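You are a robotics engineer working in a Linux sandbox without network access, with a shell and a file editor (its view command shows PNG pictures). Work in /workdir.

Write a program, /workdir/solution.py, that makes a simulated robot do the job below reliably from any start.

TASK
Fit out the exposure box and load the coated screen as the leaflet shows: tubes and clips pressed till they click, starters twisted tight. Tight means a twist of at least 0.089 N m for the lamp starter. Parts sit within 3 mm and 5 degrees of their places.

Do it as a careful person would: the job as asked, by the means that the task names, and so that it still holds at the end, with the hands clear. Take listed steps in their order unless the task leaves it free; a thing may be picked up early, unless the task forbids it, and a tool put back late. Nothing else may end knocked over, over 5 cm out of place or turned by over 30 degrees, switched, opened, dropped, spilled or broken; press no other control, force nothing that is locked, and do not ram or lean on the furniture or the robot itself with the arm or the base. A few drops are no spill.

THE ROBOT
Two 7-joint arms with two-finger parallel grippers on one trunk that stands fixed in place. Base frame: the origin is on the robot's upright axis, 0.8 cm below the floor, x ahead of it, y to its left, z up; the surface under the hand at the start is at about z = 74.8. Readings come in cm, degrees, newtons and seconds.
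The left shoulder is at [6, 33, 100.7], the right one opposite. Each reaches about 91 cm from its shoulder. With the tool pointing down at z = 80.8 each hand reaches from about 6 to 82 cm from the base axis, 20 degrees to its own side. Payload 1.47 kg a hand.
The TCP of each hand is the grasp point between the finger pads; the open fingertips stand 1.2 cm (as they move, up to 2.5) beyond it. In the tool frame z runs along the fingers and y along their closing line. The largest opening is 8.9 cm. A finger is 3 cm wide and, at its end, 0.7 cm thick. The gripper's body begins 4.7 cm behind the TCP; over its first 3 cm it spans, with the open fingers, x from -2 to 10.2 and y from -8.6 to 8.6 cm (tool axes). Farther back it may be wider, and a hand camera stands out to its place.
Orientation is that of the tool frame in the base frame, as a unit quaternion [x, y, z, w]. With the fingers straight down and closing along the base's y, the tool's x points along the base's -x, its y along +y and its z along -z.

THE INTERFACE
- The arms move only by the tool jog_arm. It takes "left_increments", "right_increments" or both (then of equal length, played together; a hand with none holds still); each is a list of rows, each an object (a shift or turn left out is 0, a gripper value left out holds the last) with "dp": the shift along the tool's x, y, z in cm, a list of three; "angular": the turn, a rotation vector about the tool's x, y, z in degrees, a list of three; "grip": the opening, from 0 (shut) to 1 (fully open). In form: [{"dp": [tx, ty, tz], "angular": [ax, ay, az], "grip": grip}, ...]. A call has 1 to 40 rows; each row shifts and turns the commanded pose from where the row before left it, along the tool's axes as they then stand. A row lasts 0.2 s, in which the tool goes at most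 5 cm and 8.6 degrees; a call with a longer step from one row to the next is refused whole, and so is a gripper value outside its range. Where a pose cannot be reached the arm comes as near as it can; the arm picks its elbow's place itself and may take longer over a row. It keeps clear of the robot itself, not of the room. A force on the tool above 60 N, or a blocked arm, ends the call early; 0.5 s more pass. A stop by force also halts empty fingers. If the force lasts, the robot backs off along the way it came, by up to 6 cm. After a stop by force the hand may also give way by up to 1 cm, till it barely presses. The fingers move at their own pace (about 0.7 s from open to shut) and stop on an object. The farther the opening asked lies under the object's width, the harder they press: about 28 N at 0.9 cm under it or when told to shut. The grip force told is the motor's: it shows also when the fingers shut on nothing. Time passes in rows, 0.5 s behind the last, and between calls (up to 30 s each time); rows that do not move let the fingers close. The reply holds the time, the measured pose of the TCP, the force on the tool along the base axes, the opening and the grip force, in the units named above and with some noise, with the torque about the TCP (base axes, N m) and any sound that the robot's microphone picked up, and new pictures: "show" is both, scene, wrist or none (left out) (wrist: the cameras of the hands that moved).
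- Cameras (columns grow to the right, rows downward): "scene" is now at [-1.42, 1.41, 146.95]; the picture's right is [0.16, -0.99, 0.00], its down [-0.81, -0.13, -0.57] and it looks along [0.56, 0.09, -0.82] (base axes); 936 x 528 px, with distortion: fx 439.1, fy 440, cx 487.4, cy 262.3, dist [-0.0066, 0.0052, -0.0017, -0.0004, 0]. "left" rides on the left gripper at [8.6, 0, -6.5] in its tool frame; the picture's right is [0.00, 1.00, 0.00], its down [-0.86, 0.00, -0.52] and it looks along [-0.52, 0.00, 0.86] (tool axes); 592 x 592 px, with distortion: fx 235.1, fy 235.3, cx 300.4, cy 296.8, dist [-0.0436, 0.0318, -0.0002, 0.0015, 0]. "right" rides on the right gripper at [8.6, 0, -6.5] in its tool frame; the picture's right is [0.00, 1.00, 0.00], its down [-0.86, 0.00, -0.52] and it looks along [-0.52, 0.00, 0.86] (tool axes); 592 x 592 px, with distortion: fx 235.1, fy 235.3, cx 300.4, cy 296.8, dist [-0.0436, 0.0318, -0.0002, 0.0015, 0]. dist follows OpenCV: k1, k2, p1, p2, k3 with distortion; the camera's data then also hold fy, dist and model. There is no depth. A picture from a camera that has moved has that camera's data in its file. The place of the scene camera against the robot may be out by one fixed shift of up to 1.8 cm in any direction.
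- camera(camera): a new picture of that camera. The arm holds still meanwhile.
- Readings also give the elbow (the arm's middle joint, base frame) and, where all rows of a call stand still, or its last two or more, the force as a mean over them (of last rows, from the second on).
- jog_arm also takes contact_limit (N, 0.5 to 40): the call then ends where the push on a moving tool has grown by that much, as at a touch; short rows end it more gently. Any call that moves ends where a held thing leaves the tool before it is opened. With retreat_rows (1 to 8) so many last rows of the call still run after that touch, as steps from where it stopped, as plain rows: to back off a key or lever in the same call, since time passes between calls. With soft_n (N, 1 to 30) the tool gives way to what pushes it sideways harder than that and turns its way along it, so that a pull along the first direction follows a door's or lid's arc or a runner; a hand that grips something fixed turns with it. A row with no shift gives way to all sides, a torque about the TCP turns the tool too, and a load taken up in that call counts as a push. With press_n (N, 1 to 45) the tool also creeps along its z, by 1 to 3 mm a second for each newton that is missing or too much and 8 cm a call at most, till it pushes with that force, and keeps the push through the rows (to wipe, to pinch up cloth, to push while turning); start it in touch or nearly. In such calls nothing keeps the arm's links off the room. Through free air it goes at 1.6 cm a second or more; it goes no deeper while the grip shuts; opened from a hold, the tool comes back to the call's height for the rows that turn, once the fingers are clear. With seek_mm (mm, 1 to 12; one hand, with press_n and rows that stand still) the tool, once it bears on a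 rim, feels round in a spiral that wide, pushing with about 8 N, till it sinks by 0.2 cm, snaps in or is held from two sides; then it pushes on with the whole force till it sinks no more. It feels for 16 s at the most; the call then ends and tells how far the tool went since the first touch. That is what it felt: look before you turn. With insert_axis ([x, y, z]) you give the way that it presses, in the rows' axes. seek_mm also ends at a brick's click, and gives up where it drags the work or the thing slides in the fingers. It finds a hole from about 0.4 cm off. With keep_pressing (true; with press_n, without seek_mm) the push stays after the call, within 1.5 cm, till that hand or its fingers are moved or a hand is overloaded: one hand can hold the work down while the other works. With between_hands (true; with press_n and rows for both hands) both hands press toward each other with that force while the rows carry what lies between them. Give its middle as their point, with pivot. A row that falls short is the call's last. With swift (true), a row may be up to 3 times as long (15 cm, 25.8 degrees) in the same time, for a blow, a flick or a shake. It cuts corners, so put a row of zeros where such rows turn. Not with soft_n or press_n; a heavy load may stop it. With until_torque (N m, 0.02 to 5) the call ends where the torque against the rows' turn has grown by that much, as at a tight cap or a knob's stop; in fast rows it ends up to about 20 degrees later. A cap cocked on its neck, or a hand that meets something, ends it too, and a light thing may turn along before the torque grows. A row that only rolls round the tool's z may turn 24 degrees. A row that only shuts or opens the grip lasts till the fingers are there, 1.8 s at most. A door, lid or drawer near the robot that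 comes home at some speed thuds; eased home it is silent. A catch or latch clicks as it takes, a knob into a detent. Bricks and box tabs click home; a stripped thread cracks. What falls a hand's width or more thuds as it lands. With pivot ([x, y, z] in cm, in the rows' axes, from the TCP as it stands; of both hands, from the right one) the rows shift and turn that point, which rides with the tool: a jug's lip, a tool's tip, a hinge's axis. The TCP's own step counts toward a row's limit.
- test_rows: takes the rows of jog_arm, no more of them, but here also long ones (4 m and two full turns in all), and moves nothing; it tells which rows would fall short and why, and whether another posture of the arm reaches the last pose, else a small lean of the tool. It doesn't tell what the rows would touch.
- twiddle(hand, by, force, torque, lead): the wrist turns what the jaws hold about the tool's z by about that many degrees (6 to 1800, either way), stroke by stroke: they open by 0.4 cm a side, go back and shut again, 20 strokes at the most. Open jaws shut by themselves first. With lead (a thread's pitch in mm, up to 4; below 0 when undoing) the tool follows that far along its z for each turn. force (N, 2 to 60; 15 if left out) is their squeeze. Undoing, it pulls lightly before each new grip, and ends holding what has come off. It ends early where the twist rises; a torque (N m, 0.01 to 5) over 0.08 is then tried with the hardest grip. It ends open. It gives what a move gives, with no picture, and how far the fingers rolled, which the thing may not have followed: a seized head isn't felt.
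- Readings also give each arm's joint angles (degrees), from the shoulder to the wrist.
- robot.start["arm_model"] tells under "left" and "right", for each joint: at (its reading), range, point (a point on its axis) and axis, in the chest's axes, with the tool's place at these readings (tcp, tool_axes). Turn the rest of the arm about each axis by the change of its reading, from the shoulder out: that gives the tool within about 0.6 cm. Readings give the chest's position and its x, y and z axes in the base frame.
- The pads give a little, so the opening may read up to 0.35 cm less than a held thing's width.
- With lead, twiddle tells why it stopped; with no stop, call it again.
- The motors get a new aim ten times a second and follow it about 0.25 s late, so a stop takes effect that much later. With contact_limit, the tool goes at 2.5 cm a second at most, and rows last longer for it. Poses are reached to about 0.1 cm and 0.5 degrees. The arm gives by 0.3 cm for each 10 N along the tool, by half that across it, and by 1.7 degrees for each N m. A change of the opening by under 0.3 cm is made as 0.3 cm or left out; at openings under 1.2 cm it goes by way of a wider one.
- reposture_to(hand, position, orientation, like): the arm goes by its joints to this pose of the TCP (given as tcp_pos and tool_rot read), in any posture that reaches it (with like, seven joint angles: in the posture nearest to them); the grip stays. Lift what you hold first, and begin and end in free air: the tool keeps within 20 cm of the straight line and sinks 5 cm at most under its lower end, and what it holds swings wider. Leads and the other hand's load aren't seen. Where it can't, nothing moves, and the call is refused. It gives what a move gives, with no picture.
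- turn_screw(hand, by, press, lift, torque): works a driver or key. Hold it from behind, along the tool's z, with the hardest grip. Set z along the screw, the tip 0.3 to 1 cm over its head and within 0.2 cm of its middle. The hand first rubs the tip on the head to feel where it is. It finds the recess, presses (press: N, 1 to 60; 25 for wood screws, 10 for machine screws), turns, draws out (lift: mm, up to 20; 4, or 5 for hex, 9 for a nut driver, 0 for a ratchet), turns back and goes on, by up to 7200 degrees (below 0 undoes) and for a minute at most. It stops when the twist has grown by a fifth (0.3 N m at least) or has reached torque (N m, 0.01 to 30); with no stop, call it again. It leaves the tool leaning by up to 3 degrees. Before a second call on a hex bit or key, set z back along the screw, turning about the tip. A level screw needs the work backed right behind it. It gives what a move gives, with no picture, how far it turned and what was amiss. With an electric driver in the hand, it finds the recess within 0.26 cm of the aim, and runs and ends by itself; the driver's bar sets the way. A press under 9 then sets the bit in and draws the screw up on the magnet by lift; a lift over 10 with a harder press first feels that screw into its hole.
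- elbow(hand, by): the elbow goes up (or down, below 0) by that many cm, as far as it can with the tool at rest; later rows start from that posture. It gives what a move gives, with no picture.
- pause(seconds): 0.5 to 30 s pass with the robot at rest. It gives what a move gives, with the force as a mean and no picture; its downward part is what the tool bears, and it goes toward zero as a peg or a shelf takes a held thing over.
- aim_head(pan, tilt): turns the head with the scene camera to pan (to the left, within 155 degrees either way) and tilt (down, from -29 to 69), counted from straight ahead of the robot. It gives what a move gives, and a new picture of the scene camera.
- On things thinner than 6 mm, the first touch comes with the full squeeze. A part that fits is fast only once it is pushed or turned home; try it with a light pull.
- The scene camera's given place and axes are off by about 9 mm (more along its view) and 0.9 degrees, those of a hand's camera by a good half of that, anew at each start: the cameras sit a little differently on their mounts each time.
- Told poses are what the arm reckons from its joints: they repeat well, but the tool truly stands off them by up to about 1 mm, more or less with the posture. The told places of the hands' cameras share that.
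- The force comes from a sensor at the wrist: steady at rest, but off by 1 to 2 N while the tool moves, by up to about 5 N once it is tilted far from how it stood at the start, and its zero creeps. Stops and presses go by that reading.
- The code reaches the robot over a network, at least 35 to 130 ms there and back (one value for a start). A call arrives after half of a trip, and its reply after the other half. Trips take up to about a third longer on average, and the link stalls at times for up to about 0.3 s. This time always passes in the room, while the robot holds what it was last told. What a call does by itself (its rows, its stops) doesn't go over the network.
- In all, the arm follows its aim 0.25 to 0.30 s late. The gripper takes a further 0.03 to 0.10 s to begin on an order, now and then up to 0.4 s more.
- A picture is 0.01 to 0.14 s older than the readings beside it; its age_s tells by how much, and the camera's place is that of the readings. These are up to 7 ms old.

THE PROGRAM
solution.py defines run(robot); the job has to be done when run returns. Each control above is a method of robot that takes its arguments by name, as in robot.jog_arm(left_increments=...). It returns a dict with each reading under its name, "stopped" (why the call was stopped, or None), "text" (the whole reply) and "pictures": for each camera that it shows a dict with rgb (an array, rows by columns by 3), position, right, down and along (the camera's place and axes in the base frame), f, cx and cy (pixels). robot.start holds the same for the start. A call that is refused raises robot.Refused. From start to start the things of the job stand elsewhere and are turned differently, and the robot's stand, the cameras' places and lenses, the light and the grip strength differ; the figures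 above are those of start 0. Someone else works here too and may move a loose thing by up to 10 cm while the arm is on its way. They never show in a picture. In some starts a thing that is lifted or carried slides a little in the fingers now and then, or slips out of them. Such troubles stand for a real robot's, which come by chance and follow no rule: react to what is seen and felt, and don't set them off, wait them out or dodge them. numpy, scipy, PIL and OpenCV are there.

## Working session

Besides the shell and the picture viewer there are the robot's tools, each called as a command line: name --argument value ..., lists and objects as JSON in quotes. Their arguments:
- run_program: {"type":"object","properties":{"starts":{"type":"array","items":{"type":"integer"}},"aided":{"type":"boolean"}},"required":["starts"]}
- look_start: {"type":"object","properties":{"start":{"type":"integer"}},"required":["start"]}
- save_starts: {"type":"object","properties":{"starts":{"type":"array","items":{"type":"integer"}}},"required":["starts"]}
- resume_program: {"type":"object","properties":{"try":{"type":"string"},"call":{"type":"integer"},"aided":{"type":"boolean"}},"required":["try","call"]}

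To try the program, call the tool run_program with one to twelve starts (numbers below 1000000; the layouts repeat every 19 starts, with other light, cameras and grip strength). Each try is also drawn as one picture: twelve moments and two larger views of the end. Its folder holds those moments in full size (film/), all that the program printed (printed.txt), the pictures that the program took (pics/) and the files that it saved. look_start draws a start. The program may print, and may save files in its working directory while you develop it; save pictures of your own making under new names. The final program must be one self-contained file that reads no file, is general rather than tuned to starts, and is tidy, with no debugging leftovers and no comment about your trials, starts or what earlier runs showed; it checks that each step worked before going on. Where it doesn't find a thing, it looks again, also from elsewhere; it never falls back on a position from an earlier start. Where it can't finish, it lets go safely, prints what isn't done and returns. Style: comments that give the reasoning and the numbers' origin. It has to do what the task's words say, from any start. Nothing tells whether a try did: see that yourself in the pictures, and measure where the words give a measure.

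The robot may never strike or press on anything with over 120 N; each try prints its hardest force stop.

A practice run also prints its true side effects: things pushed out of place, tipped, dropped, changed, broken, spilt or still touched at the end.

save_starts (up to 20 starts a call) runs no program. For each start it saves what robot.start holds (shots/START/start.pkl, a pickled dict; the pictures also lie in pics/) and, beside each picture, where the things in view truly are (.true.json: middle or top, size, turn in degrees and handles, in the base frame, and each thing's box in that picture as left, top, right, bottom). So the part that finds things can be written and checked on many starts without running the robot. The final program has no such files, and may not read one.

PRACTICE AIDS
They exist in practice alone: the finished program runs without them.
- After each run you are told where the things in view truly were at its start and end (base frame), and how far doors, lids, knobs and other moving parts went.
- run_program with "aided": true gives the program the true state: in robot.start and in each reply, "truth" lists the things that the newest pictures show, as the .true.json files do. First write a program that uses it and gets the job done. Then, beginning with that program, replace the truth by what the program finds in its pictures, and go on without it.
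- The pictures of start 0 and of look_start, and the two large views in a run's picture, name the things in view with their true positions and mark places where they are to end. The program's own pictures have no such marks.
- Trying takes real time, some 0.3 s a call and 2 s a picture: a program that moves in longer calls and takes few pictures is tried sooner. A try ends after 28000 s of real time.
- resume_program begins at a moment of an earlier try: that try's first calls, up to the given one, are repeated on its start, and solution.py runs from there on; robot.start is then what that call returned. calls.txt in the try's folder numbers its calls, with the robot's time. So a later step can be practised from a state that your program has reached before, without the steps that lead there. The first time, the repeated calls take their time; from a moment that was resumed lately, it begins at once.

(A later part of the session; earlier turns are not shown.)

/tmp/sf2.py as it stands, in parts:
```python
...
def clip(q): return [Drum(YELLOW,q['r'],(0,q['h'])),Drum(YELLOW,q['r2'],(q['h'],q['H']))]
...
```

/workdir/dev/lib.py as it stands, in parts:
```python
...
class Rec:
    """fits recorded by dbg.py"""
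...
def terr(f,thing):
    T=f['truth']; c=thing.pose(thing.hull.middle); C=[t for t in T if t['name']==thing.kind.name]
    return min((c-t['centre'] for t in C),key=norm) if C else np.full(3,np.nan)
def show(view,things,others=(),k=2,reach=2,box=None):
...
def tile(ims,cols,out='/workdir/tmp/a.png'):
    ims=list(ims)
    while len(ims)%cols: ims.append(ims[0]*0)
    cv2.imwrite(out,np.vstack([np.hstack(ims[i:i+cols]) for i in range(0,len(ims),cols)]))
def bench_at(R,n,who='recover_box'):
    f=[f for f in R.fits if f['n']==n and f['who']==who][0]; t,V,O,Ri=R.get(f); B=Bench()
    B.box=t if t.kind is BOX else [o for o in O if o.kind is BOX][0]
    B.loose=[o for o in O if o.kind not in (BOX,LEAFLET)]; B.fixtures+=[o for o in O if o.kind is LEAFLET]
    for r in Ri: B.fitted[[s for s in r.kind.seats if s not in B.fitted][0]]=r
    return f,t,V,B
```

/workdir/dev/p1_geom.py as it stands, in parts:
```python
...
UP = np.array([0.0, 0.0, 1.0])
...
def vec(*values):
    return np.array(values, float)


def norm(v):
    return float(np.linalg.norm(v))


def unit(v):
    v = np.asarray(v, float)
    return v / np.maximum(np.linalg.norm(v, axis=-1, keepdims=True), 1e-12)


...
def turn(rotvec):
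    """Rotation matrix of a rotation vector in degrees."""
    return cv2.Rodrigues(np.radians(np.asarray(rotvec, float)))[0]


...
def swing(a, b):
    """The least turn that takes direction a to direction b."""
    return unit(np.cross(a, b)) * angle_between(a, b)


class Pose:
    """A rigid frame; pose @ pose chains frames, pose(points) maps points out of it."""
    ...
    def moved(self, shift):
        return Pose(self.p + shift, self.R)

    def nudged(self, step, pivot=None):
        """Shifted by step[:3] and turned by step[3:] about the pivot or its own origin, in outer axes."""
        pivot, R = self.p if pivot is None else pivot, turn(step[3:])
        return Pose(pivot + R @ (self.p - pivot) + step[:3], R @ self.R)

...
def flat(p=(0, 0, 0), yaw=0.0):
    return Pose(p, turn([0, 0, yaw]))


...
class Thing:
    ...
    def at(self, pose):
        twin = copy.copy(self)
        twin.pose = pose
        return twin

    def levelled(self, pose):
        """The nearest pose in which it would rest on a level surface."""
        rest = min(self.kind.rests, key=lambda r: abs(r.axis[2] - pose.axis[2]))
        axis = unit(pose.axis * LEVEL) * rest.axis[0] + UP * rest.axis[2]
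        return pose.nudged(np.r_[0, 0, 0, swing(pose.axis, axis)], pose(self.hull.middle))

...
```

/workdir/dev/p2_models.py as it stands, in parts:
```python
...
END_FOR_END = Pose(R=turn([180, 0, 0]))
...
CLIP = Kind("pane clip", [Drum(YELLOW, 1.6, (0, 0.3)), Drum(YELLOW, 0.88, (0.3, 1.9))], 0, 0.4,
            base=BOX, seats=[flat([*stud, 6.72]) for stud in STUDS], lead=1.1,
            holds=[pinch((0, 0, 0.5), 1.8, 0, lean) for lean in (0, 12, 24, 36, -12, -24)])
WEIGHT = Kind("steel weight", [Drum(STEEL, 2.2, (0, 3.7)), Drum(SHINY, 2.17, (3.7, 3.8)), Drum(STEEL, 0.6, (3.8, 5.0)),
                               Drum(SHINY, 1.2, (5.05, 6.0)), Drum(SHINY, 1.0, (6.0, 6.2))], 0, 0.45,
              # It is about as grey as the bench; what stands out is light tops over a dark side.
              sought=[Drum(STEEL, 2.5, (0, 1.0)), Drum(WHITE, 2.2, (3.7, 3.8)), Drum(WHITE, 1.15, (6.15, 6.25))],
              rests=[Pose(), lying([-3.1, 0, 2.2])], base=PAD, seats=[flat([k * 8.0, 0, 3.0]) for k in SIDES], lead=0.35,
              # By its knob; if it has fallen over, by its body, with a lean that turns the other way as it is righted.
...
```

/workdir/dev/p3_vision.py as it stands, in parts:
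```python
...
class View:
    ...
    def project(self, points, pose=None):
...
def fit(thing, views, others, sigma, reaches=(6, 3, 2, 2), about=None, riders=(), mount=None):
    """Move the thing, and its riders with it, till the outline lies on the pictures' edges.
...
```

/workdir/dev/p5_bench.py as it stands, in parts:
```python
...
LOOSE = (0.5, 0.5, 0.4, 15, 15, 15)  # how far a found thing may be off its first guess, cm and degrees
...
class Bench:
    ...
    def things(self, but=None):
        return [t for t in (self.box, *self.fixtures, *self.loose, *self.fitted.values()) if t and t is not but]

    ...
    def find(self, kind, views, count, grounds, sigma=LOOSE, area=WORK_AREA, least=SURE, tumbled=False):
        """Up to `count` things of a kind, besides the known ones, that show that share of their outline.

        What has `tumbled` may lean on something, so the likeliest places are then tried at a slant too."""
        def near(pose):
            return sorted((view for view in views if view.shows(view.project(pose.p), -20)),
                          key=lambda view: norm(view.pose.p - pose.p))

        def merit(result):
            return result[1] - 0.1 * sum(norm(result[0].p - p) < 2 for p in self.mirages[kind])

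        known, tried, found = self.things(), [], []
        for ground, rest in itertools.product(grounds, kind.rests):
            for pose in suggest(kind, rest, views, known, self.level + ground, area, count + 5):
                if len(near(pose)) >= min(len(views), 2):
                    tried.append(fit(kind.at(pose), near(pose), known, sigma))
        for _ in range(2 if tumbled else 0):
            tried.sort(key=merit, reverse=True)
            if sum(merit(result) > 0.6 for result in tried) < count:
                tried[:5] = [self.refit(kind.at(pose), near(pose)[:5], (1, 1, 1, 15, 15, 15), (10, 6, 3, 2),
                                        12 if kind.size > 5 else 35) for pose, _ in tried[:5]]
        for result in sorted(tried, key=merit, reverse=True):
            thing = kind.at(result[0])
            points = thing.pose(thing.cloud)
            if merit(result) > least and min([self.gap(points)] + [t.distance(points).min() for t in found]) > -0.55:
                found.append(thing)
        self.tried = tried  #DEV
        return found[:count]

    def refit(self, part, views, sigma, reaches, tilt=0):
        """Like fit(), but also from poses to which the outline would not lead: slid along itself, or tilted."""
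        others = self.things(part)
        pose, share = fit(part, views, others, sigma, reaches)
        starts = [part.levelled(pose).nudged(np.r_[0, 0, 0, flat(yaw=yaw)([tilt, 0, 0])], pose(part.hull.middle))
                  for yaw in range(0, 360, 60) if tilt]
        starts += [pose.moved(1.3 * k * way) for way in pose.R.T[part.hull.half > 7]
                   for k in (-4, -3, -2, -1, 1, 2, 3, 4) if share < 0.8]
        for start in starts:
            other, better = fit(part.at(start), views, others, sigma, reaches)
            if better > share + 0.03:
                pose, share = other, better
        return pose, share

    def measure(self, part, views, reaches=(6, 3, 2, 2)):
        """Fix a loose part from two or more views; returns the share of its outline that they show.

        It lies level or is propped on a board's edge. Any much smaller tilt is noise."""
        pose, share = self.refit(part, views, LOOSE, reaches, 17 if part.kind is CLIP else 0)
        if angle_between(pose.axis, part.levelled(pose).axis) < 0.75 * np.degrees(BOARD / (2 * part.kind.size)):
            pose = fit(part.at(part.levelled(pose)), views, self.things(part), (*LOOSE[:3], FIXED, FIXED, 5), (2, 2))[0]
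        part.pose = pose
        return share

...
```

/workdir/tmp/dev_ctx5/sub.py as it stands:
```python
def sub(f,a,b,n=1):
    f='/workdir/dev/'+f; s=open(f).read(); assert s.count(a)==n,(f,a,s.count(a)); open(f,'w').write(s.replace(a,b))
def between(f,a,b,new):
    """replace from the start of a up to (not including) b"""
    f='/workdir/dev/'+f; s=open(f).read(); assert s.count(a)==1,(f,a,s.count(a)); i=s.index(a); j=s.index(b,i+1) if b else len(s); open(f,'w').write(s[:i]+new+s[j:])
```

```bash
cd /workdir && sed -n 260,500p dev/p6_job.py; cat dev/dbg.py dev/lib.py dev/trefind.py dev/build.sh dev/keep.sh
```

```text
        goal() gives the part's pose in its place, by what is known at the time."""
        bench, arm, part = self.bench, put.arm, put.arm.part

        def above(height):
            """A heavy pane keeps its far edge down; 2.5 degrees raise its tab by 1 cm."""
            return (goal() @ tipped(2.5 * height) if part.tip else goal().moved(height * UP)) @ arm.grasp.inv()

        self.focus, self.attempt, views = goal().p, (arm, goal() @ arm.hold.tool), []
        if not again:
            pose = goal().moved((lead + 3) * UP) @ tipped(part.tip, put.slide) @ arm.grasp.inv()
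            self.travel(arm, bench.over(pose, 9.2, arm.grasp(part.cloud)))
        if part.tip:
            self.tip(arm, goal(), 10, put.slide)
        for height in (lead + 3.0, lead + 0.5):
            if views or again:
                self.descend(arm, above(height))
            views.append(self.measure_grasp(arm, again))
            if bench.box.hull.distance(bench.box.pose.local(goal().p)) < 3:
                bench.follow_box(views)
        arm.settle(above(0.7 if part.tip else height))
        arm.tare()
        arm.clicked = False
        return above(0)

    def feel_for_hole(self, arm, force):
        """Whether the part sank into a hole nearby, or proved to be in one."""
        reply = arm.jog([STILL] * 3, press_n=force, seek_mm=4, insert_axis=(-UP @ arm.pose.R).tolist())
        arm.jog([STILL] * 2)
        return "sank" in (reply["stopped"] or "")

    def seat_tube(self, arm, tool):
        """Between its two holders there is only 0.15 cm of play; on top of one it stops 1.9 cm high."""
        if arm.press(tool, TOUCH) < 1.0:
            arm.press(tool, 26)
        return arm.clicked

    def seat_clip(self, arm, tool):
        if arm.press(tool, TOUCH) > 0.6 and not arm.clicked:
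            self.feel_for_hole(arm, 12)
        if arm.pose.p[2] - tool.p[2] < 0.85:
            arm.press(tool, 45)
        return arm.clicked

    def seat_starter(self, arm, tool):
        """A bayonet: a quarter turn clockwise to a stop, turned on till the twist is well over TIGHT.

        Upside down, a starter turns freely."""
        if arm.press(tool, TOUCH) > 0.2 and not self.feel_for_hole(arm, 8):
            return False
        part, start, turned, twist = arm.part, arm.pose, 0.0, 0.0
        for _ in range(70):
            if turned > 120 or (turned > 80 and twist > 2 * TIGHT):
                break
            # Against the stop each degree adds 0.6 N m, so the steps are small where it may come.
            near_stop = turned > 86 and (turned < 93 or twist > 0.35 * TIGHT)
            spin = vec(0, 0, 0, 0, 0, -0.6 if near_stop else -8 if turned < 76 else -3)
            if start.step_to(arm.pose)[5] < -40 and not self.planner.allows(arm, arm.pose.nudged(spin, part.pose.p)):
                self.wind_back(arm, start)
            before, step = arm.pose, arm.pose.step_to(arm.pose.nudged(spin, part.pose.p))
            arm.nudge(step[:3] + 0.7 * (arm.push - 4 * UP) / STIFFNESS, step[3:])
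            turned -= before.step_to(arm.pose)[5]
            twist = (arm.moment + np.cross(arm.pose.p - part.pose.p, arm.push) / 100)[2]
            self.twists = getattr(self, "twists", []) + ["%.0f:%.2f" % (turned, twist)]  #DEV
        # It would turn as freely on the socket's rim, but there it stands 0.5 cm higher.
        part.upside_down = twist < 0.4 * TIGHT and arm.pose.p[2] - tool.p[2] < 0.3
        return twist > 1.15 * TIGHT

    def wind_back(self, arm, start):
        """Take a new grip on a half-turned starter, with the hand as it was at the start."""
        arm.relax()
        back, part = arm.pose.step_to(start)[5], arm.let_go()
        arm.grip(arm.hold.width + 0.6)
        arm.go(*(arm.pose.nudged(vec(0, 0, 0, 0, 0, back * k / 12), part.pose.p) for k in range(1, 13)))
        part.pose = part.pose.nudged(vec(0, 0, 0, 0, 0, back))
        self.close_on(arm, part, arm.hold)

    def lay_in(self, arm, tool):
        """The pane, screen, pad and weights lie loose between guides, with about 0.15 cm of play.

        What has come down on a low guide slips off it when it is moved round in a small ring.
        The pad's guides are high enough to be felt, and it should not rub on the coating."""
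        kind, force = arm.part.kind, arm.part.weight + TOUCH / 2
        if arm.press(tool, force) > min(kind.lead, 0.8) + 0.3:
            return False
        for k, radius in enumerate([0, 0] if kind is PAD else [0.22] * 8 + [0.12] * 3 + [0, 0]):
            miss = flat(tool.p, 52 * k)([radius, 0, 0]) - arm.pose.p
            arm.nudge(miss * LEVEL + (arm.push - force * UP) / STIFFNESS)
        return arm.pose.p[2] - tool.p[2] < 0.45

    def release(self, arm, opening):
        """Open and rise straight up; the part is a loose thing again till it has been checked."""
        arm.relax()
        part = arm.let_go()
        self.bench.loose.append(part)
        arm.grip(opening)
        top = part.pose(part.cloud)[:, 2].max() - self.bench.level
        arm.go(self.bench.over(arm.pose, top + 1.5), shift=1.0)
        return part

    def set_down(self, put):
        arm = put.arm
        arm.press(self.hover(put, lambda: put.pose, 0.6), arm.part.weight + TOUCH / 2)
        return self.release(arm, put.opening)

    def turn_over(self, arm):
        """Lay an upside-down starter on the board, to be taken by its other end."""
        self.hand_over(arm, CROSSWISE)
        put = self.planner.put_down(self.other(arm))
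        if not put:
            raise Trouble("there is no place to lay the starter down")
        part = self.set_down(put)
        part.pose, part.ends_known, part.upside_down = part.pose @ END_FOR_END, True, False

    def place(self, put, seat):
        arm, bench = put.arm, self.bench
        part, kind, base = arm.part, arm.part.kind, bench.base(arm.part.kind)
        within = base.pose.inv() @ put.pose
        fasten = {TUBE: self.seat_tube, STARTER: self.seat_starter, CLIP: self.seat_clip}.get(kind)
        # The camera judges worst along the tool's x, so further tries aim a little off that way.
        for tries, off in enumerate((0, 0, 0.15, -0.15)):
            tool = self.hover(put, lambda: base.pose @ within, kind.lead, again=tries > 0)
            tool = tool.moved(off * unit(tool.R[:, 0] * LEVEL))
            if (fasten(arm, tool) or self.holds_fast(arm, tool)) if fasten else self.lay_in(arm, tool):
                break
            if not part.tip:
                arm.go(arm.pose.moved((kind.lead + 3) * UP), shift=0.5)
            if part.upside_down:
                return self.turn_over(arm)
        else:
            raise Trouble(f"the {kind.name} does not go home")
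        self.release(arm, put.opening)
        part.pose = base.pose @ within
        if not fasten:  # the others have told by a click or by their twist that they are home
            self.check_laid(arm, part, within)
        bench.loose.remove(part)
        bench.fitted[seat] = part

    def holds_fast(self, arm, tool):
        """Whether a part is home after all: it clicks as the push eases, or sits low and stands a light pull."""
        arm.relax()
        for _ in range(5 if arm.pose.p[2] - tool.p[2] < 0.35 else 0):
            if arm.clicked or arm.push[2] < -2.5:
                arm.nudge(arm.push / STIFFNESS)
                return True
            arm.bear(0.13)
        return arm.clicked

    def check_laid(self, arm, part, within):
        """Measure the part against its seat from two sides. If it is off it stays loose, to be taken again."""
        views = [arm.look()]
        raised = self.bench.over(arm.pose.moved(4 * UP), 13)
        arm.go(raised, self.aside(arm, raised), shift=2.0)
        views.append(arm.look())
        self.bench.follow_box(views)
        if not self.bench.lies_at(part, self.bench.base(part.kind).pose @ within, views, SEATED):
            raise Trouble(f"the {part.kind.name} is not in its place")

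    # -- the whole

    def empty_hands(self):
        """Put down whatever is held: on a known level spot, or else gently on what lies below."""
        for arm in self.arms:
            with contextlib.suppress(Trouble):
                put = arm.part and self.planner.put_down(arm)
                if put and not arm.part.tip:
                    self.set_down(put)
            if arm.part:
                part, self.focus = arm.part, arm.part.pose.p
                with contextlib.suppress(Trouble):
                    arm.go(arm.pose.moved(UP * (self.bench.level - arm.pose.p[2])), shift=0.3, contact_limit=TOUCH)
                    if part.tip:
                        self.tip(arm, part.pose @ tipped(-angle_between(part.pose.axis, UP)), 1)
                    self.release(arm, arm.width + 1.0)

    def fit_all(self, kind):
        """One step of the leaflet. After any mishap: hands empty, look again, plan again."""
        bench, mishaps, unsure = self.bench, 0, False
        for _ in range(12 * len(kind.seats)):
            if all(seat in bench.fitted for seat in kind.seats):
                return
            try:
                if unsure or bench.missing(kind) == sum(seat not in bench.fitted for seat in kind.seats):
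                    self.look_again(kind)
                unsure = False
                move = self.planner.next_move(kind)
                if not self.pick(move.part, move.take, move.put):
                    continue
                if move.put.arm is not move.take.arm:
                    self.hand_over(move.take.arm, move.put.hold)
                if move.seat:
                    self.place(move.put, move.seat)
                else:
                    self.set_down(move.put)
            except (Trouble, self.robot.Refused) as trouble:
                print(f"{kind.name}: {trouble}")
                self.planner.failures += [self.attempt] if self.attempt and mishaps else []
                self.empty_hands()
                if getattr(trouble, "place", None) is not None:
                    self.focus = trouble.place
                mishaps, unsure = mishaps + 1, True
                if mishaps > 4 + 2 * len(kind.seats):
                    break
        raise Trouble(f"cannot fit every {kind.name}")

    def inspect(self):
        """A last look from three sides at all that is not under the pane."""
        bench = self.bench
        views = self.look_at_box(min(self.arms, key=lambda arm: norm(arm.shoulder - bench.box.pose.p)))
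        bench.follow_box(views)
        for seat, part in list(bench.fitted.items()):
            if ORDER.index(part.kind) > ORDER.index(PANE) and not bench.lies_at(part, part.pose, views, 0.3):
                bench.loose.append(bench.fitted.pop(seat))

    def undone(self):
        counts = ((sum(seat not in self.bench.fitted for seat in kind.seats), kind) for kind in ORDER)
        return [f"{count} x {kind.name}" for count, kind in counts if count]


def run(robot):
    job = Job(robot)
    try:
        job.survey()
        for kind in ORDER:
            job.fit_all(kind)
        job.inspect()
    except (Trouble, robot.Refused) as trouble:
        print(f"Stopped: {trouble}.")
    for arm in job.arms:
        with contextlib.suppress(Trouble, robot.Refused):
            job.park(arm)
    print("Not fitted: " + ", ".join(job.undone()) if job.undone() else "All parts are fitted.")


# ======================= DEV logging wrapper =======================
import time as _time, pickle as _pickle, traceback as _tb
np.set_printoptions(linewidth=200, precision=2, suppress=True)
_S = dict(n=0, t=0.0, truth=[], depth=0, log=None, pic=0, job=None)
def L(*a):
    if _S['log'] is None: _S['log'] = open('log.txt', 'w')
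    print('[%d %.0f p%d]' % (_S['n'], _S['t'], _S['pic']) + ' ' * (1 + _S['depth']), *a, file=_S['log'], flush=True)
class _Proxy:
    def __init__(s, r): s._r = r; s.start = r.start; s.Refused = r.Refused
    def __getattr__(s, name):
        f = getattr(s._r, name)
        def g(**k):
            try: r = f(**k)
            except s._r.Refused as e:
                _S['n'] += 1; L('REFUSED', name, str(e)[:300]); raise
            _S['n'] += 1; _S['t'] = r.get('time_s', 0)
            if _S['t'] > 2600: raise RuntimeError('dev time cap')
            if r.get('truth'): _S['truth'] = r['truth']
            if r.get('pictures'): _S['pic'] += 1
            if r.get('stopped'): L('STOPPED', name, r['stopped'].split(':',1)[-1][:70])
            m = re.findall('heard[^\n]*', r['text'])
            if m: L(*m)
            t = [l for l in r['text'].split('\n') if l and not re.match('(left|right|time|chest|head|stopped|heard|picture)', l) or 'short' in l or 'first touch' in l]
            if t: L('TEXT', ' | '.join(t)[:300])
            if 'seek_mm' in k: L('seek:', [l for l in r['text'].split('\n') if not re.match('(left_|right_|time|chest|head|.* joints allow)', l)])
            return r
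        return g
def _true(part):
    T = _S['truth']; T = T.get('things', []) if isinstance(T, dict) else T
    c = part.pose(part.hull.middle); C = [t for t in T if t['name'] == part.kind.name and 'centre' in t]
    if not C: return ''
    t = min(C, key=lambda t: norm(vec(*t['centre']) - c))
    return 'err %s' % (c - t['centre']) + (' tilt %s' % t['tilt'] if t.get('tilt') else '')
def _d(x):
    if isinstance(x, Arm): return x.side
    if isinstance(x, Thing): return '%s@%s' % (x.kind.name if x.kind else '?', x.pose.p)
    if isinstance(x, Kind): return x.name
    if isinstance(x, Pose): return 'P%s' % x.p
    if isinstance(x, Option): return 'opt(%s c%.1f lean%.0f op%.1f %s)' % (x.arm.side, x.cost, angle_between((x.pose @ x.hold.tool).axis, -UP), x.opening, x.pose.p)
    if isinstance(x, (int, float, bool, np.floating, np.bool_)): return '%.2f' % x
    return ''
def _wrap(cls, name, after=None):
    f = getattr(cls, name)
    def g(s, *a, **k):
        L(name, *[_d(x) for x in a]); _S['depth'] += 1
        try:
            r = f(s, *a, **k)
            if after: L('=>', after(s, r, *a))
            return r
        except Trouble as e:
            if not getattr(e, 'told', 0): L('TROUBLE', e); e.told = 1
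            raise
        finally: _S['depth'] -= 1
    setattr(cls, name, g)
for _n in 'survey look_again hand_over place set_down turn_over empty_hands feel_for_hole'.split():
    if hasattr(Job, _n): _wrap(Job, _n)
for _n in 'seat_tube seat_clip seat_starter lay_in'.split():
    _wrap(Job, _n, lambda s, r, arm, tool, *a: '%s off %s F %s M %s ' % (r, arm.pose.p - tool.p, arm.push, arm.moment) + ' '.join(s.__dict__.pop('twists', [])))
_wrap(Job, 'calibrate', lambda s, r, arm, *a: '%s %s box %s %.1f %s' % (arm.mount.error.p, turn_of(arm.mount.error.R), s.bench.box.pose.p, s.bench.box.pose.yaw, _true(s.bench.box)))
_wrap(Job, 'close_on', lambda s, r, arm, *a: 'w %.2f F %s j %s' % (arm.width, arm.push, arm.joints.round()))
_wrap(Job, 'check_laid'); _wrap(Job, 'inspect'); _wrap(Job, 'wind_back'); _wrap(Job, 'holds_fast', lambda s, r, *a: r); _wrap(Job, 'tip_up', lambda s, r, arm, *a: 'tip %.0f F %s M %s w %.2f' % (arm.part.tip, arm.push, arm.moment, arm.width)); _wrap(Job, 'tip', lambda s, r, arm, *a: 'F %s M %s w %.2f' % (arm.push, arm.moment, arm.width))
_wrap(Arm, 'press', lambda s, r, *a: '%.2f F %s click %s' % (r, s.push, s.clicked))
_wrap(Arm, 'reposture'); _wrap(Job, 'pick', lambda s, r, part, take, put: '%s WEIGHT %s %.1f w %.2f' % (r, part.kind.name, part.weight, take.arm.width))
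_wrap(Bench, 'review', lambda s, r, *a: ' '.join(p.kind.name.split()[1][:3] + str(p.pose.p.round(1)) for p in s.loose))
_fit, _find = fit, Bench.find
def fit(thing, views, *a, **k):
    pose, share = _fit(thing, views, *a, **k)
    if not _S.get('quiet'): L('fit', thing.kind.name, len(views), 'step', thing.pose.step_to(pose), 'share %.2f' % share, _true(thing.at(pose)))
    if not _S.get('quiet'):
        _REC.append(dict(n=_S['n'], who=_tb.extract_stack()[-2].name, thing=_pl(thing), views=[(v.index, v.width, v.mount.error.p, v.mount.error.R, [_pl(t) for t in v.hand]) for v in views],
            others=[_pl(t) for t in a[0] if t is not thing and t not in k.get('riders', ())], args=a[1:], riders=[_pl(t) for t in k.get('riders', ())], result=(pose.p, pose.R, share), truth=_S['truth']))
    return pose, share
_REC = []
_fih = fit_in_hand
def fit_in_hand(part, tool, view, others, suspect):
    _S['quiet'] = 1; pose = _fih(part, tool, view, others, suspect); _S['quiet'] = 0
    share = _fit(part.at(pose), [view], others, [1e-3] * 6, (2,))[1]; pin = tool @ Pose([0, 0, 1.5]); d = pin.inv() @ pose @ part.pose.inv() @ pin
    L('in hand', part.kind.name, 'step', d.p, turn_of(d.R).round(1), 'share %.2f' % share, 'was', _true(part), 'now', _true(part.at(pose)))
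    _REC.append(dict(n=_S['n'], who='measure_grasp', thing=_pl(part), views=[(v.index, v.width, v.mount.error.p, v.mount.error.R, [_pl(t) for t in v.hand]) for v in [view]],
            others=[_pl(t) for t in others], riders=[], result=(pose.p, pose.R, share), truth=_S['truth']))
    return pose
def _pl(t): return (t.kind.name if t.kind else None, t.pose.p, t.pose.R)
_look = Arm.look
def _l(s):
    v = _look(s); v.index = _S['pic']; v.width = s.width; return v
Arm.look = _l
def _qfind(s, kind, *a, **k):
    _S['quiet'] = 1
    try: r = _find(s, kind, *a, **k)
    finally: _S['quiet'] = 0
    L('find', kind.name, len(r), np.sort([t[1] for t in s.tried])[::-1][:7])
    return r
Bench.find = _qfind
_fit_all = Job.fit_all
def _save(job, name):
    robot = job.robot
    for o in (job, *job.arms): o.robot = None
    try: L('STATE', name)
    finally:
        for o in (job, *job.arms): o.robot = robot
def _fa(s, kind):
    L('=====', kind.name); return _fit_all(s, kind)
Job.fit_all = _fa
_run = run
def run(robot):
    t0 = _time.process_time()
    try: _run(_Proxy(robot))
    except Exception:
        L(_tb.format_exc()); print(_tb.format_exc()[-700:])
    _pickle.dump(_REC, open('fits.pkl', 'wb'))
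    print('calls %d pics %d time %.0f cpu %.0f' % (_S['n'], _S['pic'], _S['t'], _time.process_time() - t0))
import os,glob,json,pickle
_d=os.path.dirname(os.path.abspath(__file__))
def source(upto=99): return ''.join(open(f).read() for f in sorted(glob.glob(_d+'/p[0-9]*_*.py')) if int(os.path.basename(f)[1])<=upto)
exec(compile(source(),'all_src','exec'))
from tools import grid
np.set_printoptions(linewidth=200,precision=2,suppress=True)
TC=Pose([8.6,0,-6.5],np.array([[0,1,0],[-0.8557,0,-0.5175],[-0.5175,0,0.8557]]).T)
def loadview(path,mount=None,width=8.88):
    d=json.load(open(path+'.json')); d['rgb']=cv2.imread(path+'.png')[...,::-1]
    v=View(d,mount); v.rgb=d['rgb']
    if 'scene' not in path:
        v.tool=v.told@TC.inv(); v.hand=[Thing(gripper(width),v.tool)]
    return v
def draw(view,things,others=(),k=2,crop=None,flip=True):
    im=cv2.resize(view.rgb[...,::-1].astype(np.uint8),None,fx=k,fy=k,interpolation=cv2.INTER_CUBIC)
    for t in things:
        l,n,p=outline(t,view,[o for o in list(others)+list(things) if o is not t])
        for q in view.project(t.pose(l)): cv2.circle(im,(int(round((q[0]+0.5)*k-0.5)),int(round((q[1]+0.5)*k-0.5))),1,(0,0,255),-1)
    if crop:
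        c=view.project(things[0].pose(things[0].hull.middle))*k; im=cv2.getRectSubPix(im,(crop,crop),(float(c[0]),float(c[1])))
    return np.ascontiguousarray(im[::-1,::-1]) if flip else im
def shapefit(make,par,free,pose,views,mount=None,psig=(1,1,1,1e-3,1e-3,3),reaches=(6,4,3,2,2,2),others=(),calfit=True):
    """dev: fit shape parameters too (make(par)->solids); edge points ride with their solid's scaled coordinates"""
    from scipy.optimize import least_squares
    par=dict(par)
    for reach in reaches:
        sol=make(par); th=Thing(sol,pose); F=[]
        for v in views:
            l,n,p=outline(th,v,others)
            if not len(l): continue
            px=v.project(pose(l)); off,cl=find_edges(v,px,n,p,reach)
            D=np.array([np.abs(s.distance(l))+(0 if s.paint>PLAIN else 9)+_edgedist(s,l) for s in sol]); own=D.argmin(0)
            F.append((v,l,n,px+off[:,None]*n,cl,own))
        e0=mount.error if mount else None
        def un(x):
            q=dict(par); q.update({k:par[k]+x[12+i] for i,k in enumerate(free)})
            return q,pose.nudged(x[:6]*psig),(e0.nudged(x[6:12]*calfit) if mount else None)
        def res(x):
            q,ps,e=un(x); s2=make(q); out=[]
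            for v,l,n,ed,cl,own in F:
                l2=l.copy()
                for j in np.unique(own):
                    a,b=sol[j],s2[j]; m=own==j; rel=(l[m]-a.middle); sc=np.tile(b.half/a.half,(m.sum(),1))
                    if getattr(a,'bore',0):
                        inner=np.hypot(rel[:,0],rel[:,1])<(a.bore+a.radius)/2; sc[inner,:2]=b.bore/a.bore
                    l2[m]=b.middle+rel*sc
                out.append(((v.project(ps(l2),v.told@e if e is not None and v.mount is mount else None)-ed)*n).sum(1)*cl)
            return np.concatenate(out+[x*0.3])
        r=least_squares(res,np.zeros(12+len(free)),loss='cauchy',f_scale=0.2*reach,max_nfev=15)
        par,pose,e=un(r.x)
        if mount: mount.error=e
    print('n',len(r.fun),'med|res| %.2f'%np.median(np.abs(r.fun)),'pose',pose.p,'yaw %.2f'%pose.yaw,pose.axis, *(('cal',mount.error.p,turn_of(mount.error.R)) if mount else ()))
    print({k:round(float(par[k]),2) for k in free})
    return par,pose
def _edgedist(s,l):
    if isinstance(s,Block):
        q=np.sort(np.abs(np.abs(l-s.middle)-s.half),1); return q[:,1]
    return 0
def cal0(side):
    p,R,_=pickle.load(open(_d+'/../tmp/cal6.pkl','rb'))[0,side]; m=Mount(); m.error=Pose(p,R); return m
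def ortho(v,pose,w,h,res=0.05):
    a=(np.arange(int(w/res))+0.5)*res-w/2; b=(np.arange(int(h/res))+0.5)*res-h/2
    Pn=pose(np.stack([*np.meshgrid(a,-b),np.zeros((len(b),len(a)))],-1)); m=v.project(Pn).astype(np.float32)
    return cv2.remap(v.rgb[...,::-1].astype(np.uint8),m,None,cv2.INTER_CUBIC)
def gridded(v,pose,w,h,res):
    im=ortho(v,pose,w,h,res)
    for x in range(-int(w/2),int(w/2)+1):
        for y in range(-int(h/2),int(h/2)+1):
            cv2.circle(im,(int((x+w/2)/res),int((h/2-y)/res)),2 if x%5==0 and y%5==0 else 0,(0,0,255),-1)
    return im

def survey_views(s):
    LOG,T=pickle.load(open(_d+f'/../data/{s}/log.pkl','rb'))
    fs=sorted(g[:-4] for g in glob.glob(_d+f'/../data/{s}/*.png') if '000_' not in g)
    M={'left':Mount(),'right':Mount()}; V={'left':[],'right':[]}
    for f in fs[1:]:
        side=f.split('_')[-1]; V[side].append(loadview(f,M[side]))
    return loadview(fs[0]),V,T
KINDS={k.name:k for k in (BOX,)+ORDER}
def from_truth(t):
    k=KINDS[t['name']]; c=vec(*t['centre']); h=t['foot_top_z'][1]-t['foot_top_z'][0]
    if k is TUBE or (k is STARTER and h<3.3): return k.at(flat(c,t['yaw'])@lying())
    if k is STARTER: return k.at(flat(c))
    th=k.at(Pose()); return k.at(flat(c-th.hull.middle,t['yaw']))

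class Rec:
    """fits recorded by dbg.py"""
    def __init__(s,run):
        s.dir=run if os.path.isdir(run) else _d+'/../data/'+run
        s.fits=pickle.load(open(s.dir+'/fits.pkl','rb'))
        s.pics=sorted((g[:-4] for g in glob.glob(s.dir+'/pics/*.png') if '/000_' not in g),key=lambda g:int(os.path.basename(g).split('_')[0]))
    def thing(s,t):
        K=dict(KINDS,leaflet=LEAFLET); return K[t[0]].at(Pose(t[1],t[2])) if t[0] else None
    def view(s,v):
        i,w,p,R,hand=v; m=Mount(); m.error=Pose(p,R); view=loadview(s.pics[i-1],m,w); view.tool=Pose(*hand[0][1:])
        view.hand=[Thing(gripper(w),view.tool)]+[s.thing(t) for t in hand[1:]]; view.path=s.pics[i-1]; return view
    def get(s,f):
        return s.thing(f['thing']),[s.view(v) for v in f['views']],[t for t in map(s.thing,f['others']) if t],[s.thing(t) for t in f['riders']]
def terr(f,thing):
    T=f['truth']; c=thing.pose(thing.hull.middle); C=[t for t in T if t['name']==thing.kind.name]
    return min((c-t['centre'] for t in C),key=norm) if C else np.full(3,np.nan)
def show(view,things,others=(),k=2,reach=2,box=None):
    im=cv2.resize(view.rgb[...,::-1].astype(np.uint8),None,fx=k,fy=k,interpolation=cv2.INTER_CUBIC)
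    for t in things:
        l,n,p=outline(t,view,list(others)+list(things))
        if not len(l): continue
        px=view.project(t.pose(l)); off,cl=find_edges(view,px,n,p,reach)
        for q,nn,o,c in zip(px,n,off,cl):
            cv2.circle(im,tuple(((q+.5)*k).astype(int)),1,(0,255,0) if c>.5 and abs(o)<1 else (0,0,255),-1)
    return im if box is None else im[int(box[1]*k):int(box[3]*k),int(box[0]*k):int(box[2]*k)]
def tile(ims,cols,out='/workdir/tmp/a.png'):
    ims=list(ims)
    while len(ims)%cols: ims.append(ims[0]*0)
    cv2.imwrite(out,np.vstack([np.hstack(ims[i:i+cols]) for i in range(0,len(ims),cols)]))
def bench_at(R,n,who='recover_box'):
    f=[f for f in R.fits if f['n']==n and f['who']==who][0]; t,V,O,Ri=R.get(f); B=Bench()
    B.box=t if t.kind is BOX else [o for o in O if o.kind is BOX][0]
    B.loose=[o for o in O if o.kind not in (BOX,LEAFLET)]; B.fixtures+=[o for o in O if o.kind is LEAFLET]
    for r in Ri: B.fitted[[s for s in r.kind.seats if s not in B.fitted][0]]=r
    return f,t,V,B
"""trefind.py run:n:kind ... : replay a look_again search"""
import sys,time; sys.path.insert(0,'/workdir/dev')
from lib import *
for a in sys.argv[1:]:
    run,n,k=a.split(':'); R=Rec(run); f,t,V,B=bench_at(R,int(n)); kind=globals()[k]
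    TT=[x for x in f['truth'] if x['name']==kind.name]
    B.loose=[p for p in B.loose if p.kind is not kind or (len(kind.seats)>1 and norm(terr(f,p))<0.6)]
    T=[x for x in TT if all(norm(p.pose(p.hull.middle)-x['centre'])>0.6 for p in B.things() if p.kind is kind)][0]
    J=Job.__new__(Job); J.bench=B; J.focus=vec(*T['centre'])+(4,-3,0); J.arms=[type('A',(),dict(shoulder=UP))]; J.planner=type('P',(),dict(viewpoints=lambda *a:0)); J.looks=lambda *a:V
    def rev(views,grounds,**s):
        t0=time.time(); r=B.find(kind,views,1,grounds,**s)
        for p in r: B.measure(p,[v for v in views if v.sees(p.pose(p.hull.middle),B.things())],(3,2))
        print(a,len(V),'true z %.1f tilt %d'%(T['centre'][2]-B.level,T['tilt']),np.sort([x[1] for x in B.tried])[::-1][:3],[(terr(f,p),round(angle_between(p.pose.axis,UP))) for p in r],'%.0fs'%(time.time()-t0),flush=True); raise StopIteration
    B.review=rev
    try: J.look_again(kind)
    except StopIteration: pass
#!/bin/bash
# usage: build.sh [extra file]  -> solution.py
cd /workdir; cat dev/p[0-9]*_*.py $1 > solution.py; python3 -m py_compile solution.py && wc -l solution.py
#!/bin/bash
# keep.sh 024 -> copies runs/024_start* (pics, fits, log) to data/
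cd /workdir; for d in runs/$1_start*; do n=data/$(basename $d); mkdir -p $n; cp -r $d/pics $d/fits.pkl $d/log.txt $n/ 2>/dev/null; done; df -h /workdir | tail -1
```

```bash
cd /workdir && cat dev/sub.py dev/dry.py dev/setup_dry.py; cat dev/slips.py | head -30; cp -r dev tmp/dev_ctx7
```

```text
def sub(f,a,b,n=1):
    f='/workdir/dev/'+f; s=open(f).read(); assert s.count(a)==n,(f,a,s.count(a)); open(f,'w').write(s.replace(a,b))
def between(f,a,b,new):
    """replace from the start of a up to (not including) b"""
    f='/workdir/dev/'+f; s=open(f).read(); assert s.count(a)==1,(f,a,s.count(a)); i=s.index(a); j=s.index(b,i+1) if b else len(s); open(f,'w').write(s[:i]+new+s[j:])
"""planner dry run on the true layouts: no vision, no physics"""
import sys,time; sys.path.insert(0,'/workdir/dev')
from lib import *
class Rb: pass
def truth(s):
    T={}
    for c in ('scene','left','right'):
        for t in json.load(open(f'/workdir/shots/{s}/pics/000_{c}.true.json'))['things']: T[t['name'],tuple(t['centre'])]=t
    return list(T.values())
for s in map(int,sys.argv[1:]):
    r=Rb(); r.start=pickle.load(open(f'/workdir/shots/{s}/start.pkl','rb')); J=Job(r); B=J.bench; P=J.planner; t0=time.time()
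    T=truth(s); B.box=from_truth(T[0]); B.loose=[from_truth(t) for t in T[1:]]
    for p in B.loose:
        if p.kind is not TUBE and p.kind is not STARTER: p.pose.p[2]=max(p.pose.p[2],B.level)
    yw=[heading(p.pose.axis) for p in B.loose if p.kind is TUBE][0]+90
    F=flat(B.box.pose.p,yw); ext=F.local(B.box.pose(B.box.cloud))[:,0].max()
    B.fixtures.append(LEAFLET.at(F@flat([ext+8,0,0])@LEAFLET.rests[0])); B.note_spots()
    for a in J.arms: a.pose=J.rest_pose(a)
    out=[]; vp=[len(P.viewpoints(a,B.box.pose([0,0,4]),34)) for a in J.arms]
    def go(a,goal):
        try:
            ps=P.route(a,goal); a.pose=goal; return ps[0].p[2]-B.level
        except Trouble: a.pose=goal; out.append('NOROUTE'); return 0
    for kind in ORDER:
        out.append('|'+kind.name.split()[1][:2])
        for n in range(9):
            if all(x in B.fitted for x in kind.seats): break
            try: m=P.next_move(kind)
            except Trouble as e:
                out.append('FAIL')
                for x in kind.seats:
                    if x not in B.fitted: B.fitted[x]=kind.at(B.base(kind).pose@x)
                break
            a=m.take.arm; tool=m.take.pose@m.take.hold.tool; a.width=m.take.opening
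            go(a,J.aside(a,B.over(tool,9))); a.pose=tool.moved(3*UP); B.loose.remove(m.part)
            a=m.put.arm; a.part=m.part; a.grasp=m.put.hold.tool.inv(); a.width=m.put.hold.width
            t2=m.put.pose@m.put.hold.tool; pose=t2.moved((kind.lead+3)*UP)
            h=go(a,pose.moved(UP*max(B.level+9.2-pose(a.grasp(m.part.cloud))[:,2].min(),0))); a.part=None; m.part.pose=m.put.pose
            if m.seat: B.fitted[m.seat]=m.part
            else: B.loose.append(m.part)
            l1,l2=angle_between(tool.axis,-UP),angle_between(t2.axis,-UP)
            out.append('%s%s%s%s:%.0f'%(m.take.arm.side[0].upper(),'x' if a is not m.take.arm else '','' if m.seat else '>','%.0f/%.0f'%(l1,l2) if l1+l2>1 else '',m.cost))
    out=' '.join(out).split('|'); out=[o for o in out if o[:2] in ('st','pa') or re.search('FAIL|NOROUTE|>',o)]
    print(s,vp,*out,'%.0fs'%(time.time()-t0),flush=True)
"""planner dry run on the true layouts: no vision, no physics"""
import sys,time; sys.path.insert(0,'/workdir/dev')
from lib import *
class Rb: pass
def truth(s):
    T={}
    for c in ('scene','left','right'):
        for t in json.load(open(f'/workdir/shots/{s}/pics/000_{c}.true.json'))['things']: T[t['name'],tuple(t['centre'])]=t
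    return list(T.values())
def setup(s):
    r=Rb(); r.start=pickle.load(open(f'/workdir/shots/{s}/start.pkl','rb')); J=Job(r); B=J.bench; P=J.planner; t0=time.time()
    T=truth(s); B.box=from_truth(T[0]); B.loose=[from_truth(t) for t in T[1:]]
    for p in B.loose:
        if p.kind is not TUBE and p.kind is not STARTER: p.pose.p[2]=max(p.pose.p[2],B.level)
    yw=[heading(p.pose.axis) for p in B.loose if p.kind is TUBE][0]+90
    F=flat(B.box.pose.p,yw); ext=F.local(B.box.pose(B.box.cloud))[:,0].max()
    B.fixtures.append(LEAFLET.at(F@flat([ext+8,0,0])@LEAFLET.rests[0])); B.note_spots()
    for a in J.arms: a.pose=J.rest_pose(a)
    return J,B,P
import sys; sys.path.insert(0,'/workdir/dev')
from lib import *
for d in sorted(glob.glob(f'/workdir/data/{sys.argv[1]}_start*')):
    R=Rec(d); last=-1; n=0
    for f in R.fits:
        if f['who']=='measure_grasp' and f['n']!=last:
            last=f['n']; n+=1; t=R.thing(f['thing']); tool=Pose(*f['views'][0][4][0][1:]); e=terr(f,t)@tool.R
            e2=terr(f,t.at(Pose(*f['result'][:2])))@tool.R
            if max(norm(e),norm(e2))>0.22: print(d[-7:],f['n'],t.kind.name,'prior',e,'after',e2,'%.2f'%f['result'][2])
    print(d[-7:],n)
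```

```bash
cd /workdir && export OMP_NUM_THREADS=1 OPENBLAS_NUM_THREADS=1 && cat > /tmp/e.py <<'EOF'
import sys; sys.path.insert(0,'/workdir/dev')
from sub import *
between('p5_bench.py','''                tried[:5] = [self.refit(''','''        for result in sorted(tried''','''                tried[:5] = [self.refit(kind.at(pose), near(pose)[:5], (1, 1, 1, 15, 15, 15), (10, 6, 3, 2),
                                        (12,) if kind.size > 5 else (30, 60, 100)) for pose, _ in tried[:5]]
''')
between('p5_bench.py','''    def refit(''','''        starts += [pose.moved(1.3''','''    def refit(self, part, views, sigma, reaches, tilts=()):
        """Like fit(), but also from poses to which the outline would not lead: slid along itself, or tilted."""
        others = self.things(part)
        pose, share = fit(part, views, others, sigma, reaches)
        level = part.levelled(pose, part.kind.rests[:1])
        starts = [level.nudged(np.r_[0, 0, 0, flat(yaw=yaw)([tilt, 0, 0])], pose(part.hull.middle))
                  for tilt in tilts for yaw in range(0, 360, 60)]
''')
sub('p5_bench.py','17 if part.kind is CLIP else 0','(17,) if part.kind is CLIP else ()')
sub('p1_geom.py','''    def levelled(self, pose):
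        """The nearest pose in which it would rest on a level surface."""
        rest = min(self.kind.rests, key''','''    def levelled(self, pose, rests=None):
        """The nearest pose in which it would rest on a level surface."""
        rest = min(rests or self.kind.rests, key''')
EOF
python3 /tmp/e.py && (python3 dev/trefind.py 029_start53:256:WEIGHT 029_start53:290:WEIGHT 029_start53:298:WEIGHT 029_start47:242:WEIGHT & python3 dev/trefind.py 029_start47:104:SCREEN 029_start59:60:PANE 029_start59:86:PANE 029_start59:378:PAD; wait)
```

```text
029_start53:256:WEIGHT 3 true z 3.5 tilt 54 [0.58 0.45 0.42] [(array([ 0.1 , -1.91, -1.46]), 123)] 19s
029_start53:290:WEIGHT 12 true z 3.5 tilt 54 [0.48 0.48 0.42] [(array([ 0.  , -1.89, -1.24]), 123)] 36s
029_start53:298:WEIGHT 3 true z 3.5 tilt 54 [0.55 0.55 0.41] [(array([ 0.1 , -2.03, -1.55]), 119)] 18s
029_start47:242:WEIGHT 2 true z 3.7 tilt 0 [0.65 0.6  0.52] [(array([ 0.09, -0.02,  0.06]), 0)] 3sTraceback (most recent call last):
  File "/workdir/dev/trefind.py", line 5, in <module>
    run,n,k=a.split(':'); R=Rec(run); f,t,V,B=bench_at(R,int(n)); kind=globals()[k]
                                              ~~~~~~~~^^^^^^^^^^
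  File "/workdir/dev/lib.py", line 116, in bench_at
    f=[f for f in R.fits if f['n']==n and f['who']==who][0]; t,V,O,Ri=R.get(f); B=Bench()
      ~~~~~~~~~~~~~~~~~~~~~~~~~~~~~~~~~~~~~~~~~~~~~~~~~~^^^
IndexError: list index out of range
```

```bash
cd /workdir && export OMP_NUM_THREADS=1 OPENBLAS_NUM_THREADS=1 && cat > /tmp/e.py <<'EOF'
import sys; sys.path.insert(0,'/workdir/dev')
from sub import *
sub('p5_bench.py','flat(yaw=yaw)([tilt, 0, 0])], pose(part.hull.middle))','flat(yaw=yaw)([tilt, 0, 0])], pose(part.solids[0].middle))')
sub('p1_geom.py','swing(pose.axis, axis)], pose(self.hull.middle))','swing(pose.axis, axis)], pose(self.solids[0].middle))')
EOF
python3 /tmp/e.py; grep -n "look_again" -A3 data/029_start47/log.txt data/029_start59/log.txt | grep -v "^--" | cut -c1-150 | head -40; python3 dev/trefind.py 029_start53:256:WEIGHT 029_start53:298:WEIGHT
```

```text
data/029_start47/log.txt:117:[97 221 p24]  look_again coated screen
data/029_start47/log.txt-118-[104 242 p27]   review  
data/029_start47/log.txt-119-[104 242 p27]    find coated screen 1 [0.89 0.89 0.49 0.48 0.47 0.46 0.4 ]
data/029_start47/log.txt-120-[104 242 p27]    fit coated screen 3 step [ 0.    0.   -0.02  0.01 -0.06  0.  ] share 0.89 err [-0.17 -0.11 -0.09]
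data/029_start47/log.txt:185:[233 430 p44]  look_again steel weight
data/029_start47/log.txt-186-[242 458 p47]   review  
data/029_start47/log.txt-187-[242 458 p47]    fit exposure box 2 step [ 0.12  0.04 -0.    0.   -0.    0.16] share 0.60 err [-0.1  -0.05  0.02]
data/029_start47/log.txt-188-[242 458 p47]    fit lamp tube 3 step [-0.03 -0.06 -0.18 -0.04  0.   -0.12] share 0.92 err [ 0.05 -0.01 -0.06] tilt 11
data/029_start59/log.txt:95:[54 158 p18]  look_again acrylic pane
data/029_start59/log.txt-96-[60 178 p21]   review  
data/029_start59/log.txt-97-[60 178 p21]    fit exposure box 3 step [ 0.06 -1.37  0.    0.   -0.   -2.34] share 0.33 err [ 0.2   0.76 -0.07]
data/029_start59/log.txt-98-[60 178 p21]    fit exposure box 3 step [-0.1  -0.11  0.    0.    0.    0.88] share 0.80 err [ 0.04  0.02 -0.07]
data/029_start59/log.txt:122:[79 212 p24]  look_again acrylic pane
data/029_start59/log.txt-123-[86 234 p27]   review  
data/029_start59/log.txt-124-[86 234 p27]    fit exposure box 3 step [-0.12 -0.75  0.    0.   -0.   -0.38] share 0.77 err [ 0.02 -0.03 -0.07]
data/029_start59/log.txt-125-[86 234 p27]    fit coated screen 2 step [ 0.21 -0.05  0.15 -4.2  -4.7  -0.26] share 0.29 err [-0.19  1.83 -0.03]
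data/029_start59/log.txt:154:[113 291 p31]  look_again acrylic pane
data/029_start59/log.txt-155-[119 307 p34]   review  
data/029_start59/log.txt-156-[119 307 p34]    fit exposure box 3 step [-0.09 -0.72  0.    0.    0.   -0.36] share 0.62 err [ 0.05  0.   -0.07]
data/029_start59/log.txt-157-[119 307 p34]    fit lamp tube 2 step [ 0.01  0.04 -0.02  0.28 -0.05 -0.56] share 0.75 err [-0.03  0.02  0.02] tilt 10
data/029_start59/log.txt:196:[145 355 p38]  look_again acrylic pane
data/029_start59/log.txt-197-[151 371 p41]   review  
data/029_start59/log.txt-198-[151 371 p41]    fit exposure box 3 step [ 0.03 -0.06  0.   -0.    0.   -0.15] share 0.32 err [ 0.17  0.66 -0.07]
data/029_start59/log.txt-199-[151 371 p41]    fit exposure box 3 step [-0.13  0.26  0.    0.    0.    0.51] share 0.71 err [ 0.01 -0.02 -0.07]
data/029_start59/log.txt:242:[204 456 p46]  look_again acrylic pane
data/029_start59/log.txt-243-[210 472 p49]   review  
data/029_start59/log.txt-244-[210 472 p49]    fit exposure box 3 step [-0.01 -0.03 -0.   -0.    0.   -0.05] share 0.71 err [ 0.06 -0.01 -0.01]
data/029_start59/log.txt-245-[210 472 p49]    fit lamp tube 2 step [ 0.04 -0.03 -0.   -0.55  0.11  0.43] share 0.71 err [-0.05 -0.08  0.01] tilt 11
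data/029_start59/log.txt:285:[266 557 p56]  look_again coated screen
data/029_start59/log.txt-286-[273 582 p59]   review  
data/029_start59/log.txt-287-[273 582 p59]    fit exposure box 3 step [ 0.03  0.01  0.   -0.    0.    0.06] share 0.71 err [ 0.03 -0.   -0.08]
data/029_start59/log.txt-288-[273 582 p59]    fit lamp tube 2 step [ 0.02 -0.11  0.08 -0.83  0.17  0.64] share 0.76 err [-0.04 -0.14  0.08] tilt 11
data/029_start59/log.txt:390:[369 776 p82]  look_again pressure pad
data/029_start59/log.txt-391-[378 807 p85]   review  
data/029_start59/log.txt-392-[378 807 p85]    fit exposure box 2 step [-0.08  0.04 -0.    0.    0.    0.04] share 0.76 err [ 0.01  0.02 -0.03]
data/029_start59/log.txt-393-[378 807 p85]    fit lamp tube 2 step [-0.01  0.02  0.01 -0.23  0.05  0.3 ] share 0.99 err [-0.06  0.06 -0.07] tilt 11
029_start53:256:WEIGHT 3 true z 3.5 tilt 54 [0.59 0.59 0.36] [(array([ 0.1 , -1.92, -1.47]), 122)] 19s
029_start53:298:WEIGHT 3 true z 3.5 tilt 54 [0.56 0.55 0.54] [(array([ 0.11, -2.03, -1.53]), 118)] 20s
```

```bash
cd /workdir && export OMP_NUM_THREADS=1 OPENBLAS_NUM_THREADS=1 && cat > /tmp/t.py <<'EOF'
import sys,time; sys.path.insert(0,'/workdir/dev')
from lib import *
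R=Rec('029_start53'); f,t,V,B=bench_at(R,256)
B.loose=[p for p in B.loose if p.kind is not WEIGHT or norm(terr(f,p))<0.6]
T=[x for x in f['truth'] if x['name']==WEIGHT.name and x['tilt']>20][0]; print(T)
c=vec(*T['centre']); ax=unit(vec(-0.1,1.92,1.47))
p=Pose(c-3.1*ax,turn(swing(UP,ax)))
pose,s=fit(WEIGHT.at(p),V,B.things(),LOOSE,(3,2,2)); print(pose.axis,s,terr(f,WEIGHT.at(pose)))
p2=pose@Pose([0,0,3.8])@END_FOR_END
pose2,s=fit(WEIGHT.at(p2),V,B.things(),LOOSE,(3,2,2)); print(pose2.axis,s)
ims=[]
for P in (pose,pose2):
  for v in V:
    q=v.project(c); x,y=np.clip(q,50,540)
    ims.append(show(v,[WEIGHT.at(P)],B.things(),4,2,(int(x)-45,int(y)-45,int(x)+45,int(y)+45)))
tile(ims,3)
EOF
python3 /tmp/t.py
```

```text
{'name': 'steel weight', 'centre': [66.6, -5.5, 76.7], 'size': [4.4, 4.4, 6.3], 'yaw': -139.0, 'tilt': 54, 'foot_top_z': [72.4, 81.0]}
[-0.02  0.8   0.59] 0.43488140196251346 [0.04 0.12 0.02]
[ 0.04 -0.81 -0.58] 0.5582116968154907
```

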